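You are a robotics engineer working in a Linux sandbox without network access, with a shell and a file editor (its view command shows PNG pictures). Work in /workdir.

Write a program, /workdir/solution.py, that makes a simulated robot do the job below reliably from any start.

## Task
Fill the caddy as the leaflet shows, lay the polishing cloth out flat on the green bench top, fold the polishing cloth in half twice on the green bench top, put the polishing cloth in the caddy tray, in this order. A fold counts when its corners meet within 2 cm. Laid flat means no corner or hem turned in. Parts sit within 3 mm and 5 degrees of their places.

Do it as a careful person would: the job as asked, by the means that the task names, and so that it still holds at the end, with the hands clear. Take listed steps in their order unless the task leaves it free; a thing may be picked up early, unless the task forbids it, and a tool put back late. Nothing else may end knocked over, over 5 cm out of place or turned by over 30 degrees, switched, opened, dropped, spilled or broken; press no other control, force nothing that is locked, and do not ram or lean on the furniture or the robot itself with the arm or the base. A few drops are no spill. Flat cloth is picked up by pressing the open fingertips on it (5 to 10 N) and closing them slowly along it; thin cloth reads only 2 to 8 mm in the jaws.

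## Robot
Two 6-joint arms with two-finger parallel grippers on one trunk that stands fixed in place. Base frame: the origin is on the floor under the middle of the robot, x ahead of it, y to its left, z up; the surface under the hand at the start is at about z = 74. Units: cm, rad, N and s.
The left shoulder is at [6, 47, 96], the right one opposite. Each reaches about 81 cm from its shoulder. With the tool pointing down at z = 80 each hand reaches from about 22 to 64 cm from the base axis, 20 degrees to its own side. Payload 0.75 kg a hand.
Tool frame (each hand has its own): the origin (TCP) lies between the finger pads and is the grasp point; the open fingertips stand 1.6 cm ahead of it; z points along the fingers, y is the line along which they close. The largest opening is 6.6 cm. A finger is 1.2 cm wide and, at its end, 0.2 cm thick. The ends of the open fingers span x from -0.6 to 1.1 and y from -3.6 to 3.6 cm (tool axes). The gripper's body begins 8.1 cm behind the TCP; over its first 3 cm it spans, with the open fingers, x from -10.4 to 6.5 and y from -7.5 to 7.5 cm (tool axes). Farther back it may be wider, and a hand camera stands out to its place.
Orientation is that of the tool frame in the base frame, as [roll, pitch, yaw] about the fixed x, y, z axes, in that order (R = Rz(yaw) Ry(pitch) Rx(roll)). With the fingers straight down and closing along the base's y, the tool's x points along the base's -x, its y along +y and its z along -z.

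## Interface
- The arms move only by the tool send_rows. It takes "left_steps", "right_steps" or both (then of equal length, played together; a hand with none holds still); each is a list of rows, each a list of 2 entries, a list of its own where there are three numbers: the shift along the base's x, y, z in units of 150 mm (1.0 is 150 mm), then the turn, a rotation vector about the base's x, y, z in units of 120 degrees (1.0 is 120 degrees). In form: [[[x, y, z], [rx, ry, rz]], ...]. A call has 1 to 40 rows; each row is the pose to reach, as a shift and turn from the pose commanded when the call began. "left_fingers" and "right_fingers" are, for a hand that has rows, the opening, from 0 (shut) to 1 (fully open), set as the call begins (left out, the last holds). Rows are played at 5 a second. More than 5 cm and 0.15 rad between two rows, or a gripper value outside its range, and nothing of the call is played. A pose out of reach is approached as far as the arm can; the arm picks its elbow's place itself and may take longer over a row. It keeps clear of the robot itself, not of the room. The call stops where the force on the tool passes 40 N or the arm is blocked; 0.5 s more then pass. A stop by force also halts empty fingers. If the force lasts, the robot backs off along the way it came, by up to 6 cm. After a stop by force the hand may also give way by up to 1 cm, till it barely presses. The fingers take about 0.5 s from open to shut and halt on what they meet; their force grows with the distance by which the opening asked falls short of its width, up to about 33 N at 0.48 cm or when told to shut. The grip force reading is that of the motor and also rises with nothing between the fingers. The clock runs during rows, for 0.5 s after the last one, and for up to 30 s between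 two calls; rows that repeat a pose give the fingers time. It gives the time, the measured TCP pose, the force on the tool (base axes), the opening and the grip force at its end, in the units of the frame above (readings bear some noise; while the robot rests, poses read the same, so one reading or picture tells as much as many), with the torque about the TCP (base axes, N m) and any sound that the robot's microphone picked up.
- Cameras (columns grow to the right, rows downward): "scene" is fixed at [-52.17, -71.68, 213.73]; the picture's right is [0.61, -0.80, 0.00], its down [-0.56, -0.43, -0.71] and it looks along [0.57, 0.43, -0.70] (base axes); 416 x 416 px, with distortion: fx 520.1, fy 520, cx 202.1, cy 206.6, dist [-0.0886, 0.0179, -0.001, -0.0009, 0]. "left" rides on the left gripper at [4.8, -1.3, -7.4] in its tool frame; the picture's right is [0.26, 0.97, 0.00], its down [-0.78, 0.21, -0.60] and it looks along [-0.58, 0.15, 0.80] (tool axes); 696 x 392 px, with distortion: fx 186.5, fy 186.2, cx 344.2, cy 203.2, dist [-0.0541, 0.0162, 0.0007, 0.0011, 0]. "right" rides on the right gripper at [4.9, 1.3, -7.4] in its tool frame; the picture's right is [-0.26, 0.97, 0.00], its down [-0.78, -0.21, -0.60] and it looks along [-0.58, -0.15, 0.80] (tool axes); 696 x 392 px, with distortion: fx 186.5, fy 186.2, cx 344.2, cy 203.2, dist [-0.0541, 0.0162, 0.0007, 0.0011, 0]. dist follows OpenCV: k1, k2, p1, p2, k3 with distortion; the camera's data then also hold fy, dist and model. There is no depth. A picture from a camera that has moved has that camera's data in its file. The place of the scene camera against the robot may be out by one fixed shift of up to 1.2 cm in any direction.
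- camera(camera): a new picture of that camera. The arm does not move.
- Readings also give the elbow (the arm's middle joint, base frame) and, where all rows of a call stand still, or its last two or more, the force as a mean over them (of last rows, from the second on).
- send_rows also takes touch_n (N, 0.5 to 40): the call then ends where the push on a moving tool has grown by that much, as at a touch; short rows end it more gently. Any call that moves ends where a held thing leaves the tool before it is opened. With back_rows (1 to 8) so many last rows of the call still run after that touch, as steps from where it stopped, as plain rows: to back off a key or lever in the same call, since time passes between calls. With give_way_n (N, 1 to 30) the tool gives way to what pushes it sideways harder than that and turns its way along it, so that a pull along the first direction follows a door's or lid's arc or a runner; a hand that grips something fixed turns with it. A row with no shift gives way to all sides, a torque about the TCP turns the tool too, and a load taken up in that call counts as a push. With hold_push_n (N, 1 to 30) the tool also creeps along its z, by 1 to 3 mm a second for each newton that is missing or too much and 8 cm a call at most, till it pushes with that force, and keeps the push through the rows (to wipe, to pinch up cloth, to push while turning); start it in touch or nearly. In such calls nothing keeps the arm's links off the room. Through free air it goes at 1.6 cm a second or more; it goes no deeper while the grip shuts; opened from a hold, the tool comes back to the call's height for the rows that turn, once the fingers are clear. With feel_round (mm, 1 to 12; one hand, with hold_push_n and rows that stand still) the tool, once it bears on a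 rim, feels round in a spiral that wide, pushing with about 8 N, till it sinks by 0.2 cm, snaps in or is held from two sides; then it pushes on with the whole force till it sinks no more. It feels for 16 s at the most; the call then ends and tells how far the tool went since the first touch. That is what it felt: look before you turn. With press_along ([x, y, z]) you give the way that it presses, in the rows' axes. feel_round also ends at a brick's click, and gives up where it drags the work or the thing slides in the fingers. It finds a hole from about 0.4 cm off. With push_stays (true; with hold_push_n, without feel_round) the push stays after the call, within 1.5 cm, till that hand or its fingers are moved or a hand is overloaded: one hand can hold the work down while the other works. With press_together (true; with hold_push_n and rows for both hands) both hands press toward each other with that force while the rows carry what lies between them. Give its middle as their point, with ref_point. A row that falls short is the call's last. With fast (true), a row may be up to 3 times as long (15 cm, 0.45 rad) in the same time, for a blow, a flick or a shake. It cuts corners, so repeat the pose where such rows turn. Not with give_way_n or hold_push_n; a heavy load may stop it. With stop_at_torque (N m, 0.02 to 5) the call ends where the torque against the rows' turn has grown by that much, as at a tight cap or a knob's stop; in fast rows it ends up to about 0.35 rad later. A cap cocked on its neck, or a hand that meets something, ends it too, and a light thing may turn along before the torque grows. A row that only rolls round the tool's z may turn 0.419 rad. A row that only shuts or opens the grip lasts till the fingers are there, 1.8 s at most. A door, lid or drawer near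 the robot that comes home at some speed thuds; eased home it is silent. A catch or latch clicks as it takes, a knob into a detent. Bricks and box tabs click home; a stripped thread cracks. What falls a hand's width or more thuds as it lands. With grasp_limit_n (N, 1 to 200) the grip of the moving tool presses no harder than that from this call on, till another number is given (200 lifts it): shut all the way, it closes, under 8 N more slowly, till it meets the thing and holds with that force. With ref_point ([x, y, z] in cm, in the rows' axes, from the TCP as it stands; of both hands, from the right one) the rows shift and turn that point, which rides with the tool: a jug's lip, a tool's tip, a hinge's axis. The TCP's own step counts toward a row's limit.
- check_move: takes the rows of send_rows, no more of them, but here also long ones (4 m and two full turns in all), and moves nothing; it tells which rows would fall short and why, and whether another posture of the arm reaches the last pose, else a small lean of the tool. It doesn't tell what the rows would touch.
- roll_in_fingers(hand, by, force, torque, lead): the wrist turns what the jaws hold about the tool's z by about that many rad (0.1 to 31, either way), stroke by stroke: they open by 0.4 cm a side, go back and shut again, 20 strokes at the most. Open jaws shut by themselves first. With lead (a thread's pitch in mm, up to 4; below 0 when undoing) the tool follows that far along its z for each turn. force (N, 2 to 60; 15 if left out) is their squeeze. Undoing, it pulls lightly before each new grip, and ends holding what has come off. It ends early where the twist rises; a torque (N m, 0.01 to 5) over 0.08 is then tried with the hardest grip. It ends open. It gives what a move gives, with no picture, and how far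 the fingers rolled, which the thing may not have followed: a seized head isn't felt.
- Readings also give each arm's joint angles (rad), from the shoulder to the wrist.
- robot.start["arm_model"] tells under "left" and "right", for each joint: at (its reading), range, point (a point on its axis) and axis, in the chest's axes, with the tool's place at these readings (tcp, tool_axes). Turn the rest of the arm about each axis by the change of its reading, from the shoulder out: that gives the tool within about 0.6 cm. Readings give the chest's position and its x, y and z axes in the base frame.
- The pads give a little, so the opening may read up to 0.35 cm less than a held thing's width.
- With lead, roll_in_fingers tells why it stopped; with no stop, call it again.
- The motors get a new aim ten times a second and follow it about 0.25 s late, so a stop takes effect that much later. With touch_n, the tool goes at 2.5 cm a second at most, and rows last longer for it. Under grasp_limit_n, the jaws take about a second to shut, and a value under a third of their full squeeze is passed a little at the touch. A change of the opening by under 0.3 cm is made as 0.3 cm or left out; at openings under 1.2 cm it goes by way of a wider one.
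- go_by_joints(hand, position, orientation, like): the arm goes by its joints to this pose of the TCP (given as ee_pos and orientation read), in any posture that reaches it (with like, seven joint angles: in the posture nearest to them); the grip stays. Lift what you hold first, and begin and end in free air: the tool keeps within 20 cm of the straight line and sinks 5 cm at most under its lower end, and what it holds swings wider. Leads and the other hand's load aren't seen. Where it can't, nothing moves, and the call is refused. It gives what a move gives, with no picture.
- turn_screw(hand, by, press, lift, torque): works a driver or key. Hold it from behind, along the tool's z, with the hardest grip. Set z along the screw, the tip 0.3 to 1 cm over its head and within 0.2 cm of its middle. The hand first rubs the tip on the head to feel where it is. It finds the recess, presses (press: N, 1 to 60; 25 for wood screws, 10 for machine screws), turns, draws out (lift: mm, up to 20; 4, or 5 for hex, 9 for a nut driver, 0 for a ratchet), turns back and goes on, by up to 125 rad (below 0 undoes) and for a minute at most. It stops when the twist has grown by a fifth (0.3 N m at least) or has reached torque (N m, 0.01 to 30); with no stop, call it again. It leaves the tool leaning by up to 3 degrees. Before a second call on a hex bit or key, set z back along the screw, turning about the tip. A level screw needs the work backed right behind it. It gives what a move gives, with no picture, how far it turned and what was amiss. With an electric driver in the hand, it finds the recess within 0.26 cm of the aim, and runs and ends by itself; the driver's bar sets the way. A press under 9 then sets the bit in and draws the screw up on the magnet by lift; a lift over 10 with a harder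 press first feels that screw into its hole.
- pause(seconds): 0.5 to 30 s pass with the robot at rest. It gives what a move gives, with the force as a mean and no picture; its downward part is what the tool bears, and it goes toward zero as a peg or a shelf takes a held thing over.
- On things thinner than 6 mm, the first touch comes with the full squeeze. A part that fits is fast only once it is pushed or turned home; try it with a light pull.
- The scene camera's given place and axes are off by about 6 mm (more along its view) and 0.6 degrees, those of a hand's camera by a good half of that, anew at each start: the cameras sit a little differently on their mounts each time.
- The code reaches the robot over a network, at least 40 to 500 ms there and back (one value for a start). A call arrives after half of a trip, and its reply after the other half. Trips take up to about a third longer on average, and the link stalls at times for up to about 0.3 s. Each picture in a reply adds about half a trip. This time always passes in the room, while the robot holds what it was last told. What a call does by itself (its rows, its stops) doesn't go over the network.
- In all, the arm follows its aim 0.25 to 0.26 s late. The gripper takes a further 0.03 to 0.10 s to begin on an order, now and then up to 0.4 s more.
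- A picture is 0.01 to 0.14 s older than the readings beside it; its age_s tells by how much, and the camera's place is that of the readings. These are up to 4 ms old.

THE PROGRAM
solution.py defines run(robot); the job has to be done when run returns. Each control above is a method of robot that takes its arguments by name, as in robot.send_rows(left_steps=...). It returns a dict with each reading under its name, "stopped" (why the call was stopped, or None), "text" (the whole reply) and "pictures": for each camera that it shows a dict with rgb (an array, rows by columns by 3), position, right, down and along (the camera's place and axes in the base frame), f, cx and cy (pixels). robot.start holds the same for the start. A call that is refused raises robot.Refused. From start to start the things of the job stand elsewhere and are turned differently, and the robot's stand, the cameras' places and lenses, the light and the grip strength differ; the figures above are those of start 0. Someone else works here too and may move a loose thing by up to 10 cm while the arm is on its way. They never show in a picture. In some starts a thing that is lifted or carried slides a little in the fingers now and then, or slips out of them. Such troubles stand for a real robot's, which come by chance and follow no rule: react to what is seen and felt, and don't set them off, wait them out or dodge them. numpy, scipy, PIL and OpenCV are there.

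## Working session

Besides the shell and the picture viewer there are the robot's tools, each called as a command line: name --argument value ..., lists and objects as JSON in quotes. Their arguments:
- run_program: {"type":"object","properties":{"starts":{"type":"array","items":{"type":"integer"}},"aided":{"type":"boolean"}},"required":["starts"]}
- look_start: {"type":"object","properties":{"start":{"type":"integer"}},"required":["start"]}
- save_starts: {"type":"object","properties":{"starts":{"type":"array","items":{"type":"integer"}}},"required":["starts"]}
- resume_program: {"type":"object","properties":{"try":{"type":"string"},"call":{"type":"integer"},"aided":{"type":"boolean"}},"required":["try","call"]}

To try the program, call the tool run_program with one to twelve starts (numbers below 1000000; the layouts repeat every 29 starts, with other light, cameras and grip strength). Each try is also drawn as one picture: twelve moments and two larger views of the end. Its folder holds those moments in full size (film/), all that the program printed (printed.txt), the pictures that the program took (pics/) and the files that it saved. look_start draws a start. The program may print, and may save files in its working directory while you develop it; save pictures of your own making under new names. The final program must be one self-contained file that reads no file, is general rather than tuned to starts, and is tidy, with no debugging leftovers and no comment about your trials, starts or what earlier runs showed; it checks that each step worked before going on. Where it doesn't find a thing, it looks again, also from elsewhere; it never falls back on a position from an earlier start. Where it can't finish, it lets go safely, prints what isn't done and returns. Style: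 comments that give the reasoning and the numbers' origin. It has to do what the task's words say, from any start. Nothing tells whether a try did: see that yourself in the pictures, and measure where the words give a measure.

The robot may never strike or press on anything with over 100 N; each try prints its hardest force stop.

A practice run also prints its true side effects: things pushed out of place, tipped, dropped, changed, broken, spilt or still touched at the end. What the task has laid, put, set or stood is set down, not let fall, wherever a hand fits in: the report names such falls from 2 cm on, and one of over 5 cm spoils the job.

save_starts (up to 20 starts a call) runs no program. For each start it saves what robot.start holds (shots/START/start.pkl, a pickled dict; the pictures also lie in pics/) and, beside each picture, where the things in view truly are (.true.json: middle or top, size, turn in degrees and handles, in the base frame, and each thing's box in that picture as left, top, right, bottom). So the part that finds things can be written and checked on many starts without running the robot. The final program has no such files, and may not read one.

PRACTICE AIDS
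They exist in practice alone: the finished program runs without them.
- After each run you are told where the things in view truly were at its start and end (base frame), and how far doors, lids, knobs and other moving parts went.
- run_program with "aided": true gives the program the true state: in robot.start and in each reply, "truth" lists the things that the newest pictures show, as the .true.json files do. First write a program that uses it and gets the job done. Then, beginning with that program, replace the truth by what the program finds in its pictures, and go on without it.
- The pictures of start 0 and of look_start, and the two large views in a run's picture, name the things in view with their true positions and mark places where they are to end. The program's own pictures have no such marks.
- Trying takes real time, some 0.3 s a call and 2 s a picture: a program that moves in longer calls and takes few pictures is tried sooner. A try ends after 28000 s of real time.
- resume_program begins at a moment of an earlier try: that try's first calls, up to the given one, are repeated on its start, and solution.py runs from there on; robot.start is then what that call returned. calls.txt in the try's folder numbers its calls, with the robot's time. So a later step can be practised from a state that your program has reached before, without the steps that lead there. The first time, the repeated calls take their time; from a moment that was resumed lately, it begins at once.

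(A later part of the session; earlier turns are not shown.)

```bash
cd /workdir; tail -12 src/a_geom.py; head -45 src/j_hands.py; cat src/k_spread.py
```

```text
            arm.friction = np.clip(arm.friction - 0.3 * over, 0.2 * FRICTION, 1.4 * FRICTION)
            arm.resync()
        arm.goal = pose

    def shut(self, arm):
        """Shut the jaws and wait till they have come to rest."""
        self.jaws(arm, 0)
        for _ in range(8):
            before = arm.width
            self.jaws(arm, 0, rows=2)
            if before - arm.width < 0.03 and arm.grip > 6:
                break


# ---------------------------------------------------------------- handling the cloth

TOUCH_Z = BENCH_Z + 0.2               # of a fingertip that touches the cloth
PINCH = 4.0                           # the opening that a pinch begins with
INSET = 1.2                           # how far inside a corner the outer fingertip stands
SCOOP = 4.5                           # the opening that a scoop begins with
BIASES = (0.0, -0.012, 0.012)         # the calibration may leave the hand half a degree off level
PRESS = dict(hold_push_n=7, press_along=[0, 0, -1])       # within the 5 to 10 N that cloth asks for


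def on_tips(spot, rot):
    """The tool pose whose fingertips' lowest edge is at the spot."""
    return spot - rot @ [0.25 + 0.85 * np.clip(-5 * rot[2, 0], -1, 1), 0, TIP], rot


def tips_of(pose):
    return pose[0] + pose[1][:, 2] * TIP


def yaw_of(rot):
    """The heading that a tilted hand has when it is set upright."""
    return heading(turn_onto(rot[:, 2], -UP) @ rot[:, 1]) - np.pi / 2


def hands_gap(a, b):
    """The least distance between two hands at these poses."""
    balls = hand_balls(PINCH)
    one, other = (p + balls[:, :3] @ rot.T for p, rot in (a, b))
    return (norm(one[:, None] - other) - balls[:, 3] - balls[:, 3:]).min()


def glide(end, trailing, length, drag):
    """The way to its end for a hold on hanging cloth of this length, which is laid out trailing.

    The numbers are those of a chain drawn over a rough top, so the cloth stays just taut; its
    lower edge is dragged a little as well, which rolls out what has landed turned under.
    """
    return [end + trailing * (length * ahead + drag * undragged) + UP * length * height
            for height, ahead, undragged in ((1.03, 1, 1), (0.87, 0.67, 0.7), (0.66, 0.4, 0.5),
                                             (0.38, 0.16, 0.25), (0.17, 0.05, 0.08))]


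class Pinch:


# ---------------------------------------------------------------- spreading the cloth

NEAR_X = 28.5                         # where the spread cloth's near edge is to lie
AHEAD = np.array([1.0, 0.0, 0.0])
HANG = np.array([37.0, 0.0, 130.0])   # from here the cloth hangs within both hands' reach


def toward(degrees):
    return flat(np.radians(degrees))


class Spreading(Handling):
    """Lays the cloth out flat.

    Whatever hangs lowest is a corner, and under that hangs the opposite one. Stretched between
    the two, the cloth is laid down as a doubled triangle, whose top layer ends in a third corner.
    From two neighbouring corners it hangs open. Corners that trail as it is laid come to lie
    flat, so it is laid away from the robot first, and then back by those.
    """

    def __init__(self, work):
        super().__init__(work)
        # The cloth's left edge: clear of the caddy, and where both hands reach it.
        self.edge = min(self.scene.caddy[1] - 15, 3.0)
        self.near = np.array([48, self.scene.caddy[1] - 53, BENCH_Z])
        self.endings = [(self.spot(NEAR_X, 0, 0.1), toward(-45)), (self.spot(NEAR_X, SIDE, 0.1), toward(45))]

    def spot(self, x, across, height):
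        """A point so far to the right of the cloth's left edge and so high over the bench."""
        return np.array([x, self.edge - across, BENCH_Z + height])

    def look(self, tag=""):
        self.work.park(self.left)
        outline = self.survey(self.near)
        self.near = outline.middle
        corners, gap = outline.quadrangle()  # say(
        dump(self, outline, tag); say("LOOK", tag, self.rig.robot.n, self.rig.robot.t, len(outline.views), round(outline.area / SIDE ** 2, 3), norm(corners - np.roll(corners, 1, 0)), round(float(gap), 2), true_cloth(self))
        return outline

    def hang_up(self, outline):
        """The right hand pinches the cloth near a tip of its outline, and lifts it."""
        cells = (outline.middle + grid(*[np.arange(-24, 24.1, 0.75)] * 2, 0.0)).reshape(-1, 3)
        tips = np.array([tip for _, tip, _, _ in outline.corners()] or [outline.middle])
        costs = 3 * np.maximum(2.8 - outline.depth(cells), 0) + norm(cells[:, None] - tips).min(1)
        costs += np.maximum(norm((cells - self.right.shoulder)[:, :2]) - 56, 0) - 0.5 * norm(cells - outline.middle)
        costs += 3 * np.maximum(6 - self.scene.caddy_distance(cells), 0) + 3 * np.maximum(self.scene.front + 4 - cells[:, 0], 0)
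        spot = cells[costs.argmin()]
        inward = unit(outline.middle - spot + 0.01 * AHEAD)
        lines = [(spot, flat(heading(inward) + turn), abs(turn)) for turn in (0, 0.5, -0.5, 1, -1)]
        pinch, = self.best_of(self.choices(self.right, spot, inward, lines, 5.0))
        self.work.go(self.right, self.scene.raised(self.right, pinch.pose, 12), opening=pinch.opening)
        say("  heap", true_tip(self, spot))
        if not self.pinch_up(pinch):
            raise Trouble("the cloth couldn't be pinched up")
        self.carry({self.right: [(at_height(0.8 * spot + 0.2 * HANG, 108), pinch.yaw),
                                 (HANG, self.right.bearing(HANG) + np.pi / 2)]}, 18)

    def go_round(self, arm, turn):
        """Move the level, open hand on an arc round the hanging cloth, to point at it from there."""
        now = wrap(heading(arm.pose[1][:, 2]) - arm.bearing(HANG))
        turns = np.linspace(now, turn, 2 + int(abs(turn - now) / 0.2))[1:]
        self.rig.move(arm, *[aimed(at_height(HANG, 94), 18, arm.bearing(HANG) + t, 90) for t in turns], speed=25, hold=2)

    def look_round(self, arm, holder):
        """The cloth hanging from the other hand, seen from straight on and from both sides."""
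        self.work.go(arm, aimed(at_height(HANG, 94), 18, arm.bearing(HANG), 90), opening=MAX_OPENING)
        views = [self.rig.look(arm)]
        for side in (-1, 1):
            self.go_round(arm, side * arm.side * np.pi / 4)
            views.append(self.rig.look(arm))
        hanging = Hanging(views, tips_of(holder.pose))
        say("HANG", arm.name, self.rig.robot.n, self.rig.robot.t, hanging.length, hanging.tip, true_cloth(self))
        if hanging.tip[2] < 102.5 or holder.pose[0][2] < HANG[2] - 5:
            return hanging
        # Seen from far below, a tip can't be told from what hangs in front of it.
        self.carry({holder: [(HANG - 12 * UP, yaw_of(holder.pose[1]))]})
        return self.look_round(arm, holder)

    def take_tip(self, arm, hanging, height):
        """Shut the level jaws so high above the hanging cloth's tip, and tell whether they hold it."""
        tail, point = hanging.section(height + 1.4, 5), hanging.section(height, 3).mean(0)
        yaw = min(arm.bearing(HANG) + np.radians([45, -45]), key=lambda a: np.ptp(tail @ flat(a + np.pi / 2)))
        self.go_round(arm, yaw - arm.bearing(HANG))
        # Low down the wrist has to clear the robot's platform, higher up its straight posture.
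        before, pose = (aimed(point, short, yaw, 75 + 1.2 * (point[2] - 88)) for short in (9, 0))
        self.rig.move(arm, before)
        self.rig.move(arm, pose, speed=10, hold=2)
        self.rig.shut(arm)
        say("  grip", arm.name, self.rig.robot.n, np.degrees(yaw).round(), arm.pose[0], arm.pose[0] - pose[0], arm.width, true_near(self, arm))
        if self.holds(arm):
            self.rig.move(arm, (pose[0], rot_z(arm.bearing(pose[0]) - yaw) @ pose[1]))
            return True
        self.rig.move(arm, before, opening=MAX_OPENING)
        self.go_round(arm, 0)
        return False

    def pass_on(self, arm, other, length):
        """The hand that holds the tip lifts it, as the other one lets go."""
        # The old hold goes round and down to its own side first, so that the cloth doesn't fall far.
        spots = np.linspace(tips_of(arm.pose), at_height(HANG, 110), 4)[1:]
        aparts = min(0.88 * length, 27) * unit([[0, other.side, up] for up in (0.7, 0.1, -0.4)])
        self.carry({arm: [(spot, arm.bearing(spot)) for spot in spots],
                    other: [(spot, other.bearing(spot)) for spot in spots + aparts]}, 18, lean=0.6)
        self.rig.jaws(other, MAX_OPENING)
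        self.rig.swing(other, (other.pose[0] - 12 * flat(other.bearing(HANG)) + 3 * UP, other.pose[1]))
        # From jaws that lie one above the other, the cloth hangs straightest.
        self.carry({arm: [(HANG, arm.bearing(HANG) - arm.side * np.pi / 2)]}, 12, hold=3)

    def take_diagonal(self):
        """Pass the cloth from hand to hand till they hold opposite corners; return how far apart."""
        free, holder, misses = self.left, self.right, 0
        for enough in (35, 35, 34, 33, 32, 32):
            hanging = self.look_round(free, holder)
            if not self.take_tip(free, hanging, 2.5 if misses else 1.6):
                # Turned another way, it shows another outline.
                misses += 1
                yaw = holder.bearing(HANG) - holder.side * (0.5 if misses % 2 else 2.3)
                self.carry({holder: [(tips_of(holder.pose), yaw)]}, hold=5)
            elif hanging.length > enough:     # from a corner it hangs 44 cm, less the grip and its curling
                return min(hanging.length + (-0.4 if misses else 0.5), 38.5)
            else:
                self.pass_on(free, holder, hanging.length)
                free, holder, misses = holder, free, 0
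        raise Trouble("two opposite corners were not found")

    def bring_both(self, ends, yaws, rises=(0.25, 0.55, 0.85, 1), shares=(0, 0.15, 0.55, 1), lean=0.0):
        """Bring both hands to their ends, upward first, with the cloth between them kept as taut."""
        starts, ends = np.array([tips_of(arm.pose) for arm in self.rig.arms]), np.array(ends)
        lines = np.array([starts[1] - starts[0], ends[1] - ends[0]])
        ways = {}
        for arm, start, end, yaw, side in zip(self.rig.arms, starts, ends, yaws, (-1, 1)):
            first = wrap(yaw_of(arm.pose[1]) - arm.bearing(start)) + arm.bearing(start)
            last = wrap(yaw - arm.bearing(end)) + arm.bearing(end)
            ways[arm] = []
            for share, rise in zip(shares, rises):
                middle = starts.mean(0) + (ends - starts).mean(0) * [share, share, rise]
                half = unit([1 - share, share] @ unit(lines)) * ([1 - share, share] @ norm(lines)) / 2
                ways[arm].append((middle + side * half, first + (last - first) * share))
        self.carry(ways, 16, hold=4, lean=lean)
        say("  hang", self.rig.robot.t, np.degrees(yaws).round(), norm(lines[1]), true_cloth(self))

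    def lay(self, ways, yaws, lean=0.0, above=3.0):
        """Lift the cloth till it hangs clear above the start of both hands' ways, and lead it along them."""
        self.bring_both([way[0] + above * UP for way in ways], yaws, lean=lean)
        self.rig.look()  # say(
        self.carry({arm: [(spot, yaw) for spot in way] for arm, way, yaw in zip(self.rig.arms, ways, yaws)}, 11, lean=lean)
        say("  laid", true_cloth(self))

    def lay_triangle(self, span):
        """Stretch the diagonal and lay the two halves on each other; the left hand keeps hold."""
        yaws, steps = (-np.pi / 2, np.pi / 2), (0.25, 0.5, 0.75, 1)
        self.bring_both([self.spot(44, 1.5 + across, 35) for across in (0, span)], yaws, steps, steps)
        ways = [glide(self.spot(30, 1.5 + across, 0), AHEAD, 24, 3) for across in (0, span)]
        self.carry({arm: [(spot, yaw) for spot in (way[0] + 4 * UP, *way)]
                    for arm, way, yaw in zip(self.rig.arms, ways, yaws)}, 12, lean=0.35)
        self.release({self.right: 3 * toward(-90)})
        return self.spot(50, 1.5 + span / 2, 0)

    def take_apex(self, near):
        """The right hand pinches the triangle's top layer, which may end 7 cm short of the lower one."""
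        pinch = None
        for depth in (0, 9, 6.5):
            if pinch:
                self.undo(pinch)
            outline = Outline([self.view_of(self.right, near - 3 * AHEAD, 30)], self.scene)
            outline.views = [self.rig.last_view]; dump(self, outline, "apex"); say("APEX", depth, self.rig.robot.n, self.rig.robot.t, true_cloth(self))
            points = outline.points[np.abs(outline.points[:, 1] - near[1]) < 13]
            if outline.area < 150 or not len(points):
                raise Trouble("the cloth's free corners were not seen")
            tip = points[points[:, 0].argmax()]
            if depth:
                spot = tip - AHEAD * np.clip(tip[0] - 36.5, 6.5, depth)
                spots = [(spot, flat(turn), abs(abs(turn) - 0.8)) for turn in np.arange(-1.2, 1.3, 0.4)]
                choices = self.choices(self.right, tip, -AHEAD, spots)
            else:
                choices = self.at_corner(self.right, outline, tip, -AHEAD)
            pinch = self.take(self.best_of(choices, beside=self.left.pose)[0], outline, 9.0)
            if self.right.width < 0.29:       # a pleat of one layer reads up to 0.27 cm
                break
        return pinch

    def lay_away(self, lengths, acrosses, yaws):
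        """Draw the cloth out away from the robot, from so far below each hand and right of its edge.

        Its lower end is let down in front of the bench, whose edge then combs the corners out.
        The hands stay above the bottles till the near hem is well on the bench, and sink short of them.
        """
        front = self.scene.front
        ways = [[self.spot(x, 1 + across, max(length - less, 10))
                 for x, less in ((front - 3.3, 1), (front - 3.3, 9), (33, 14), (44, 17), (56.5, 17.5))]
                + [self.spot(52.5, 1 + across, 5.5)] for length, across in zip(lengths, acrosses)]
        self.lay(ways, yaws, 0.25)
        self.release({arm: 0 * AHEAD for arm in self.rig.arms}, 3.0)
        self.near = self.spot(43, SIDE / 2, 0)

    def near_corners(self, outline):
        """The outline's near left and near right tip, each as doubt, tip and inward direction."""
        corners, found = outline.corners(), []
        for way in (toward(135), toward(-135)):
            point = outline.points[(outline.points @ way).argmax()]
            close = [corner[:3] for corner in corners if norm(corner[1] - point) < 3]
            found.append(close[0] if close else (9.0, point, -way))
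        say("  near", [(doubt, true_tip(self, tip), round(np.degrees(heading(inward)))) for doubt, tip, inward in found], norm(found[0][1] - found[1][1]))
        return found

    def take_both(self, outline, pinches):
        """Make two pinches, one after the other, since each draws the cloth along a little."""
        return [self.take(pinch, outline) for pinch in pinches]

    def turn_round(self, outline, corners):
        """Lay the cloth away from the robot by its near tips, so that the far ones come near."""
        pinches = self.best_of(*(self.at_corner(arm, outline, tip, inward, 1.8)
                                 for arm, (_, tip, inward) in zip(self.rig.arms, corners)))
        # Where the holds lie on the cloth, going by its near hem and the better of its corners.
        point, hem = outline.longest_edge(-AHEAD)
        lengths = [SIDE - (pinch.hold - point) @ np.cross(UP, hem) for pinch in pinches]
        left = corners[0][1] if corners[0][0] < corners[1][0] else corners[1][1] - SIDE * hem
        acrosses = np.array([(pinch.spot - left) @ hem for pinch in pinches])
        say("  turn", np.degrees(heading(hem)), lengths, acrosses)
        pinches = self.take_both(outline, pinches)
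        self.lay_away(np.clip(lengths, 17, 29), acrosses - acrosses[0] + np.clip(acrosses[0], 2, 7), [pinch.yaw for pinch in pinches])

    def lay_flat(self, outline, corners):
        """Let the cloth hang from its near hem and draw it out toward the robot."""
        choices, hem = [], unit(corners[1][1] - corners[0][1])
        square = np.cross(UP, hem)
        for arm, (_, tip, _), ending in zip(self.rig.arms, corners, self.endings):
            # Square to the hem and 2.5 cm from the corner, a pleat can be drawn out again.
            edge = outline.points[norm(outline.points - tip - hem * arm.side * 2.5).argmin()]
            choices.append(self.choices(arm, tip, unit(hem * arm.side + square),
                                        [(edge + square * (PINCH / 2 + 1), square, 0)], ending=ending))
        pinches = self.take_both(outline, self.best_of(*choices))
        laid = [pinch.moved(*ending) for pinch, ending in zip(pinches, self.endings)]
        self.lay([glide(p.hold, AHEAD, NEAR_X + SIDE - p.hold[0], 4.5) for p in laid], [p.yaw for p in laid])
        self.undo(*laid)
        self.near = self.spot(NEAR_X + 14, SIDE / 2, 0)

    def open_out(self, outline):
        """Get from any heap to the cloth lying open."""
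        self.hang_up(outline)
        pinch = self.take_apex(self.lay_triangle(self.take_diagonal()))
        span = max(norm(tips_of(self.left.pose) - tips_of(self.right.pose)), 22)
        self.lay_away([SIDE - 2, SIDE - 0.7 * norm(pinch.hold - pinch.tip)], [2, 1.5 + span], (-np.pi / 2, pinch.yaw))

    @staticmethod
    def lies_flat(outline):
        corners, gap = outline.quadrangle()
        return gap < 1.1 and np.abs(norm(corners - np.roll(corners, 1, 0)) - SIDE).max() < 1.3

    def spread(self, outline):
        """Work on the cloth till it lies flat, and return its outline."""
        troubles = 0
        for _ in range(14):
            if self.lies_flat(outline):
                return outline
            if self.rig.robot.t > LIMIT[0]: raise Abort("late")  # say(
            corners = self.near_corners(outline)
            apart = norm(corners[0][1] - corners[1][1])
            try:
                if outline.area < 0.55 * SIDE ** 2 or not 18 < apart < SIDE + 2 or troubles > 1:
                    last = "open_out"  # say(
                    if self.rig.robot.t > LIMIT[0] - 130: raise Abort("late")  # say(
                    self.open_out(outline)
                elif not troubles and apart > SIDE - 1.5 and all(
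                        doubt < 1.6 and tip[0] > self.scene.front + 1 for doubt, tip, _ in corners):
                    last = "lay_flat"  # say(
                    self.lay_flat(outline, corners)
                else:
                    last = "turn_round"  # say(
                    self.turn_round(outline, corners)
                troubles = 0
            except Trouble as trouble:
                say("TROUBLE", last, trouble); last = "let_go"
                troubles += 1
                self.let_go()
            outline = self.look(last)
        raise Trouble("the cloth wouldn't lie flat")

    def let_go(self):
        """After a mishap: lower what is still held onto the bench, open the jaws and rise."""
        holders = [arm for arm in self.rig.arms if self.holds(arm)]
        # One hand is enough to lower the cloth, and two might pull against each other.
        for arm in sorted(self.rig.arms, key=lambda arm: arm in holders[-1:]):
            if arm in holders[-1:] and tips_of(arm.pose)[2] > BENCH_Z + 4:
                # It is lifted clear of the caddy and the bench's edge, and let down on free bench.
                self.near = self.spot(42, 16 - 3 * arm.side, 3)
                spots = [at_height(0.7 * tips_of(arm.pose) + 0.3 * HANG, 118), at_height(self.near, 118), self.near]
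                try:
                    self.carry({arm: [(spot, arm.bearing(spot)) for spot in spots]}, 16)
                except Trouble:
                    pass
            self.rig.jaws(arm, 4.0)
            if arm.pose[0][2] < ABOVE_ALL:
                self.rig.swing(arm, self.scene.raised(arm, arm.pose, ABOVE_ALL - arm.pose[0][2]), speed=12)
            self.work.park(arm)
LIMIT = [1e9]  # say(
```

```bash
cd /workdir; cat src/l_fold.py; echo ------; cat tmp/e19.py; echo ------; cat tmp/y.py; echo -----; cat tmp/r.py; cat b2.sh; echo ----; cat tmp/mock7.py; cat src/dbg.py
```

```text
# ---------------------------------------------------------------- folding the cloth

# How far each hand leans outward as it scoops. The left one has thin hems to get under, so the
# right one, at the first fold, leans as far as it takes to keep their bodies apart.
DIPS = (0.17, 0.36)
LEAN = 0.45                           # keeps the hands apart as they carry the folded cloth


class Folding(Spreading):
    """Folds the spread cloth twice and lays it in the tray; no corner is touched or creased.

    Both hands lift the cloth by the ends of the line that it is to be folded along. Its halves
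    then hang side by side, and are drawn out on each other.
    """

    def sighted(self, pinch, outline, ends):
        """The pinch, moved to where the hand's own camera shows its side of the cloth to be."""
        if not np.isfinite(self.rate(pinch)):
            raise Trouble(f"the {pinch.arm.name} hand can't reach the cloth's side")
        view = self.hover(pinch, 8)
        shifts, fits = zip(*(outline.shift_in(view, end, 13.0) for end in ends))
        aside = outline.shift_in(view, pinch.tip, 6.0)[0] @ pinch.inward
        say("  sighted", pinch.arm.name, self.rig.robot.n, shifts[0][:2], shifts[1][:2], aside, fits, pinch.spot, np.degrees(pinch.tilt))
        if fits[1] < 0.5 or norm(shifts[1]) > 2:
            raise Trouble("the cloth is not where it was")
        # Only a hand that closes along the side has both its ends in view.
        line = unit(ends[1] - ends[0])
        along = 0 if pinch.dip else np.mean(shifts, axis=0) @ line
        return pinch.moved(pinch.tip + line * along + pinch.inward * aside)

    def take_sides(self, outline, pinches):
        """Make a pinch on the left and on the right side at once, so that neither drags the cloth."""
        corners = outline.quadrangle()[0]
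        pinches = [self.sighted(pinches[i], outline, corners[[i, 3 - i]]) for i in (1, 0)][::-1]
        empty = pinches
        for bias in BIASES:
            if self.pinch_up(*empty, bias=bias):
                return pinches
            empty = [pinch for pinch in pinches if not self.holds(pinch.arm)]
            for pinch in empty:
                self.rig.jaws(pinch.arm, pinch.opening)
        raise Trouble("the cloth's sides couldn't be pinched up")

    def scoop_sides(self, outline, share):
        """Scoop up all layers of both sides, this share of the way from the near end to the far one."""
        corners, pinches = outline.quadrangle()[0], []
        places = corners[[0, 1]] + share * (corners[[3, 2]] - corners[[0, 1]])
        line = unit(corners[2:].sum(0) - corners[:2].sum(0))
        for arm, place, dip in zip(self.rig.arms, places, DIPS):
            inward = np.cross(line, UP) * arm.side
            abreast = outline.points[np.abs((outline.points - place) @ line) < 1.0]
            edge = place + inward * ((abreast - place) @ inward).min()
            # The outer fingertip starts 0.6 cm beside the edge.
            pinches.append(Pinch(arm, edge, inward, edge + inward * (np.cos(dip) * SCOOP / 2 - 0.6), heading(line), SCOOP, dip))
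        say("  scoop", share, [p.spot for p in pinches], hands_gap(pinches[0].pose, pinches[1].pose))
        pinches = self.take_sides(outline, pinches)
        return norm(pinches[1].spot - pinches[0].spot)

    def fold_once(self, outline):
        """Fold along the side hems' middles, to a strip along x with the fold on the right."""
        corners = outline.quadrangle()[0]
        middles = [far + unit(near - far) * SIDE / 2 for near, far in (corners[[0, 3]], corners[[1, 2]])]
        line = unit(middles[1] - middles[0])
        left, right = self.take_sides(outline, [
            Pinch(arm, middle, line * arm.side, middle + line * arm.side * 1.4, heading(line), SCOOP)
            for arm, middle in zip(self.rig.arms, middles)])
        length, way = (SIDE - SCOOP) / 2, toward(90)
        ends = [np.array([NEAR_X + along, min(self.edge - 1, 0.5) - length - 0.5, BENCH_Z])
                for along in (0, norm(right.spot - left.spot))]
        self.lay([glide(end, way, length, 3) + [end + 0.9 * UP] for end in ends], (0, 0))
        self.release({arm: -3 * way for arm in self.rig.arms})
        self.near = (ends[0] + ends[1]) / 2 + 6 * way

    def fold_again(self, outline):
        """Fold the strip across its middle, to a square with that fold toward the robot."""
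        # The upper half has to go round the fingertips' width, so it is made a little longer.
        span, length = self.scoop_sides(outline, 0.5 + SHIFT[0] / SIDE), SIDE / 2 - 0.8
        middle = at_height([32.5, min(outline.middle[1], self.edge - 9)], BENCH_Z)
        ends = [middle + toward(90) * arm.side * span / 2 for arm in self.rig.arms]
        self.lay([glide(end, AHEAD, length, 3) + [end + 1.0 * UP] for end in ends], (0, 0), LEAN)
        self.release({arm: 2.2 * toward(115 * arm.side) for arm in self.rig.arms}, 2.0)
        self.near = middle + 7 * AHEAD

    def put_in_tray(self, outline):
        """Take the square by the ends of its last fold and draw it out in the tray."""
        span, length = self.scoop_sides(outline, 0.11), SIDE / 2 - 2
        self.carry({arm: [(at_height(tips_of(arm.pose) + AHEAD * ahead, BENCH_Z + up), 0) for ahead, up in ((2, 8), (9, 20))]
                    for arm in self.rig.arms}, 10, lean=LEAN)
        caddy = self.scene.caddy
        # With the caddy far to the left, the right hand only just reaches the tray's right side.
        aside = -np.clip(0.15 * (caddy[1] - 19), 0, 1.3)
        ends = [in_caddy(caddy, (TRAY_X - length / 2, aside + arm.side * span / 2, CADDY_FLOOR)) for arm in self.rig.arms]
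        ways = np.array([glide(end, flat(caddy[2]), length, 1.5) + [end + 1.2 * UP] for end in ends])
        for spots in ways.transpose(1, 0, 2):
            for arm, spot in zip(self.rig.arms, spots):
                for _ in range(40):   # nearer as far as the reach asks, higher as far as the wall does
                    q = self.holding(arm, spot + 0.5 * AHEAD, caddy[2], LEAN)
                    if q is None and spot[2] > BENCH_Z + 5:
                        spots[:, 0] -= 0.3
                    elif q is None or self.scene.clearance([arm.forward(q)], hand_balls(1.6))[0] < 0.4:
                        spot[2] += 0.2
                    else:
                        break
        say("  tray", ways[:, -1])
        self.lay(ways, (caddy[2], caddy[2]), LEAN, 6.0)
        self.release({arm: 0.7 * toward(150 * arm.side) for arm in self.rig.arms}, 1.6)
SHIFT = [0.4]  # say(
------
CAL=[[([-0.00255, -0.00234, 0.00928, -0.03808, 0.01309, 0.04958], [-0.08832, 0.22305, -0.02794, -0.00614, -0.00121, -0.00085]), ([0.01649, -0.00275, -0.00483, -0.01813, -0.0139, 0.0219], [0.21473, 0.11439, 0.1387, 0.00138, 0.00067, 0.0002])], [44.1882, 19.6898, 0.0124]]
def fold_y(F,O,x=31.0):
    corners=O.quadrangle()[0]
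    middles=[far+unit(near-far)*SIDE/2 for near,far in (corners[[0,3]],corners[[1,2]])]
    line=unit(middles[1]-middles[0])
    left,right=F.take_sides(O,[Pinch(arm,m,line*arm.side,m+line*arm.side*1.4,heading(line),SCOOP) for arm,m in zip(F.rig.arms,middles)])
    length=(SIDE-SCOOP)/2; span=norm(right.spot-left.spot)+.3; y=min(F.edge+1,1.5)-1.4
    ends=[np.array([x,y-a,BENCH_Z]) for a in(0,span)]
    F.lay([glide(e,AHEAD,length,3)+[e+.9*UP] for e in ends],(-np.pi/2,)*2)
    F.release({arm:-2.5*AHEAD for arm in F.rig.arms}); F.near=(ends[0]+ends[1])/2+4*AHEAD
def scoop_at(F,arm,O,place,inward,dip,out=.6,opening=4.5,yaw=None):
    line=np.cross(UP,inward); ab=O.points[np.abs((O.points-place)@line)<1]; edge=place+inward*((ab-place)@inward).min()
    ps=[Pinch(arm,edge,inward,edge+inward*(np.cos(dip)*opening/2-out),heading(inward)+s*np.pi/2,opening,dip) for s in(1,-1)]
    p=min(ps,key=F.rate) if yaw is None else min(ps,key=lambda p:abs(wrap(p.yaw-yaw)))
    say('scoop',p.spot,np.degrees([p.yaw,p.tilt]),F.rate(p))
    return F.take(p,O,10.0)
def leaning(p,spot,dip,turn=0):
    return on_tips(spot,rot_z(turn)@rot_of(np.cross(p.across,UP)*(dip-p.dip))@p.pose[1])
def flip(F,O,V):
    R,L=F.right,F.left; C=O.quadrangle()[0]; a,b=[C[i]+(C[j]-C[i])*V['at'] for i,j in((0,3),(1,2))]; way=unit(b-a)
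    p=scoop_at(F,R,O,a,way,V['dip'],yaw=0); b=b+(p.tip-a)@np.diag([1,0,0]); Dd=(b-p.tip)@way-2*1.65-.3
    pose=lambda d,h,l:leaning(p,p.hold+way*(d if d<15 else Dd-(28-d))+UP*h,l)
    for k,seg in enumerate(V['path']):
        F.rig.move(R,*[pose(*s) for s in seg],speed=V.get('speed',9),hold=1); say('seg',k,R.width,true_cloth(F))
        if V.get('pics'):
            F.rig.look(R)
            if k: F.work.go(L,aimed([35,-14,77],32,-1.3,62),opening=0); F.rig.look(L)
    d,h,l=V['path'][-1][-1]
    F.rig.move(R,pose(d+.3,h,l),opening=2.4,speed=6,hold=2); say('open',true_cloth(F))
    F.rig.move(R,pose(d+3,h+1,l),pose(d+4,h+8,l),speed=7); F.rig.look(R); F.near=(a+3*b)/4
LOW=dict(at=.5,dip=.1,pics=1,path=[[(1.5,2.8,-.2),(5,3.8,-.6)],[(12,4,-.75)],[(20,3.5,-.75)],[(26,2.2,-.75),(28,1.0,-.75)]])
def main(robot):
    w,F=resumed(robot,CAL,19); seat(w); F.near=F.spot(43,15,0)
    experiment(w,F)
def seat(w):
    for b in w.scene.bottles: b.base,b.axis,b.seated=w.scene.hole(b),UP,True
def hand(spot,side,tilt,lean,turn=0):
    """jaws closing along x (turned), body outward by tilt, fingers toward +x by lean"""
    rot=rot_z(turn)@rot_y(-lean)@tool(-side*np.pi/2,tilt); return spot-rot[:,2]*TIP,rot
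def ridge(F,O,V):
    R,L=F.right,F.left; C=O.quadrangle()[0]; hem,sp=(C[0]+C[3])/2,(C[1]+C[2])/2; line=unit(C[2:].sum(0)-C[:2].sum(0)); inw=np.cross(UP,line); turn=heading(line)
    p=F.sighted(Pinch(R,sp,inw,sp+inw*V['inset'],heading(inw),V['w'],lean=V['tr']),O,C[[1,2]])
    F.pinch_up(p); F.rig.look(R)
    W=(hem-sp)@inw; hem=p.tip+inw*W; h=V['h']; l=W-V['inset']-.8; top=p.spot+inw*(.8+l-np.sqrt(l*l-h*h)+V.get('slack',0))+UP*h
    F.rig.move(R,hand(top,-1,V['tr'],0,turn),speed=7,hold=2); say('raised',R.width,true_cloth(F)); F.rig.look(R)
    if V.get('pics'): w=F.work; w.go(L,aimed(hem+UP*1,17,heading(-inw),60),opening=6.6); F.rig.look(L)
    at=at_height(hem-inw*V['in'],BENCH_Z+V['z'])
    F.work.go(L,hand(at+UP*4+inw*3,1,V['tl'],0,turn),opening=V['w2']); F.rig.look(L)
    F.rig.move(L,hand(at,1,V['tl'],0,turn),speed=7,hold=1); F.rig.settle(L,hand(at,1,V['tl'],0,turn),.15,2); F.rig.shut(L); say('left',L.width,true_cloth(F)); F.rig.look(L)
    span=norm(tips_of(R.pose)-tips_of(L.pose)); say('span',span)
    length=SIDE/2-V['w']/2; y=min(F.edge-1,.5)-V['in']
    ends={a:np.array([V['x'],y-d,BENCH_Z]) for a,d in((L,0),(R,span))}; T={L:V['tl'],R:V['tr']}
    ways={a:glide(e,AHEAD,length,V['drag'])+[e+1.0*UP] for a,e in ends.items()}
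    mid=at_height(tips_of(L.pose),BENCH_Z+h)
    F.lines({a:[hand(mid-inw*span*(a is R),a.side,T[a],.1,turn),hand(ways[a][0]+UP*3,a.side,T[a],V['lean'])] for a in ends},9,hold=5); say('hang',L.width,R.width,true_cloth(F)); F.rig.look(L)
    F.lines({a:[hand(s,a.side,T[a],V['lean']) for s in ways[a]] for a in ends},9,hold=1); say('laid',true_cloth(F)); F.rig.look(L)
    F.release({a:-2.2*AHEAD for a in ends},2.0); F.near=ends[L]+[6,-4,0]
RIDGE={'inset':.6,'w':4.5,'tr':.6,'tl':.6,'h':7,'in':3.5,'z':.6,'w2':5.5,'x':33,'drag':5,'lean':.4,'pics':1}
------
def experiment(w,F):
    O=F.look('flat'); F.fold_once(O); O=F.look('fold1'); ridge(F,O,RIDGE); O=F.look('fold2')
-----
RUN=int(os.path.basename(os.getcwd())[:3]) if os.path.basename(os.getcwd())[:3].isdigit() else int(os.environ.get('RUN',19))
def resumed(robot,cal,cy):
    robot.start['pictures']={c:robot.camera(camera=c)['pictures'][c] for c in('left','right')}
    w=Workplace(robot)
    for a,(o,m) in zip(w.rig.arms,cal[0]): a.offsets,a.mount=np.array(o),np.array(m); a.goal=a.pose
    w.scene=Scene(w.rig.arms,np.array(cal[1])); w.scene.front=24.8
    robot.frame=(w.scene.caddy.copy(),np.array([44.3,cy,74]),np.eye(3))
    return w,Folding(w)
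def grab(F,p,steps=1,scoop=0.0,dip=0.0):
    """pinch with options; returns the spot where the jaws ended"""
    a=p.arm; pose=on_tips(p.spot,rot_of(np.cross(p.across,UP)*dip)@p.pose[1]); pose=lifted(pose,dip*p.opening/2-(.1 if dip else 0))
    F.lines({a:[lifted(pose,1.2)]},9,hold=1); F.rig.settle(a,lifted(pose,1.2),.25,2); F.lines({a:[lifted(pose,-.15)]},4,hold=1,free=False)
    F.press([p],1,5); say('  pressed',tips_of(a.pose)-p.spot,a.force[2])
    for k in range(steps):
        F.press([p],1-(k+1)/steps,3,slide=-scoop*p.opening/2/steps); say('   step',a.width,a.grip,tips_of(a.pose)-p.spot,F.rig.robot.t)
    say('  shut',true_cloth(F)); F.lines({a:[lifted(a.pose,2.5)]},6,hold=1); say('  up',a.width,a.grip,true_cloth(F))
#!/bin/sh
cat tmp/r.py tmp/e19.py tmp/y.py > tmp/e.py; ./build.sh tmp/e.py
----
from mock import *
import mock,dev
QUIET[0]='-v' not in sys.argv
for f in('r','e19','y'): exec(open(f'/workdir/tmp/{f}.py').read(),dev.__dict__)
m,w,F=setup(19); polys=eval(sys.argv[1]); lk=F.look
def look(tag):
    m.poly=rect(*polys.pop(0)) if polys else m.poly; print('--',tag,round(m.t)); return lk(tag)
F.look=look; dev.experiment(w,F)
import pickle, time
RANGE=[[-3.05433,3.05433],[-1.81514,1.22173],[0,0],[0.03491,3.10669],[-3.05433,3.05433],[-1.8326,2.19911],[-3.05433,3.05433]]
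MODEL={'left':{'point':[0,[6,47,0]],'range':RANGE},'right':{'point':[0,[6,-47,0]],'range':RANGE}}
class Spy:
    """development only: logs every call"""
    def __init__(s,robot): s._r=robot; s.start=dict(robot.start); s.start.setdefault('arm_model',MODEL); s.start.setdefault('chest position',[0,0,96]); s.Refused=robot.Refused; s.log=[]; s.last=robot.start; s.t=0; s.n=0
    def __getattr__(s,name):
        f=getattr(s._r,name)
        def call(**k):
            r=f(**k); s.last=r; s.t=r.get('time_s',s.t)
            d={a:b for a,b in r.items() if a!='pictures'}; d.update(call=name,args=k,n=len(s.log)+1)
            if name=='camera': d['pic']={a:b for a,b in r['pictures'][k['camera']].items() if a!='rgb'}
            s.log.append(d); s.n=len(s.log); return r
        return call
    def truth(s,name):
        for d in s.log[::-1]+[s.start]:
            for t in d.get('truth') or []:
                if name in t['name']: return t
    def save(s): pickle.dump(s.log,open('log.pkl','wb'))
LOG=open('log.txt','w')
def _f(x): return np.round(x,2).tolist() if isinstance(x,(np.ndarray,float,np.floating)) else [_f(y) for y in x] if isinstance(x,(list,tuple)) else x
def say(*a):
    print(*[_f(x) for x in a],file=LOG,flush=True)
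def run(robot):
    spy=Spy(robot)
    try: main(spy)
    except Exception:
        import traceback; say(traceback.format_exc()); print('EXC',traceback.format_exc()[-200:])
    finally: spy.save()
KEY=dict(oil='oil',wax='wax',lube='lubricant',gloss='gloss',string='cleaner')
def true_of(f,b):
    """estimated middle less the true one, both in the caddy's frame"""
    r=f.rig.robot; t=r.truth(KEY[b.name]); c=r.truth('care caddy')
    if not t or not c: return ''
    o,R=caddy_pose(f.scene.caddy); true=(np.array(t['centre'])-[*c['centre'][:2],74])@rot_z(np.radians(c['yaw']+90))
    return f"err {np.round((b.at(b.height/2)-o)@R-true,2).tolist()} tilt {t['tilt']}/{np.degrees(np.arccos(b.axis[2])):.1f}"

class Abort(Exception): pass
NTROUBLE=[0,3]
def abort_check():
    NTROUBLE[0]+=1
    if NTROUBLE[0]>=NTROUBLE[1]: raise Abort('too many troubles')
def true_corners(f):
    r=f.rig.robot; t=r.truth('polishing'); c=r.truth('care caddy')
    if not t or not c: return None,None
    if 'frame' not in r.__dict__: r.frame=(f.scene.caddy.copy(),np.array([*c['centre'][:2],74]),rot_z(np.radians(c['yaw']+90)))
    return in_caddy(r.frame[0],(np.array(t['own_corners'])-r.frame[1])@r.frame[2]),t
def true_cloth(f):
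    C,t=true_corners(f)
    return '' if C is None else f"T{(C-[0,0,74]).round(1).tolist()} open {t['lies_open']} top {t['top_z']}".replace(', ',',')
def true_tip(f,p):
    C,t=true_corners(f)
    if C is None: return ''
    i=norm((C-p)[:,:2]).argmin(); return f"c{i} {(p-C[i])[:2].round(1).tolist()}"
def dump(f,O,tag):
    """top view of a survey"""
    half,sc=25,6; m=np.array([45,f.edge-17]); n=2*half*sc; a=half-np.arange(n)/sc
    cells=grid(m[0]+a,m[1]+a,74.1); im=np.zeros((n,n,3),np.float32)
    for v in O.views[::-1]:
        u=v.project(cells); k=sample(v.free,u)>.99; im[k]=sample(v.rgb,u)[k]
    px=lambda p:(int((m[1]+half-p[1])*sc),int((m[0]+half-p[0])*sc))
    for p,h in zip(O.points[::3],O.hidden[::3]): cv2.circle(im,px(p),0,(255,0,0) if h else (0,0,255))
    for d,t,i,_ in O.corners()[:5]: cv2.putText(im,f'{d:.1f}',px(t-1.5*i),0,.4,(0,0,0))
    C=true_corners(f)[0]
    for k,c in enumerate([] if C is None else C): cv2.circle(im,px(c),3+k,(255,0,255) if c[2]<74.4 else (255,255,255))
    cv2.putText(im,f'{START} {f.rig.robot.n} {tag}',(2,12),0,.45,(255,255,255))
    cv2.imwrite(f'top_{f.rig.robot.n:04d}.png',np.clip(im,0,255).astype(np.uint8)[...,::-1])
import os
START=int(os.getcwd().split('start')[-1].split('_')[0]) if 'start' in os.getcwd() else 0
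def true_near(f,arm):
    C,t=true_corners(f)
    if C is None: return ''
    p,R=arm.pose; i=norm(C-p).argmin(); return f"c{i} in tool {((C[i]-p)@R).round(1).tolist()}"
```

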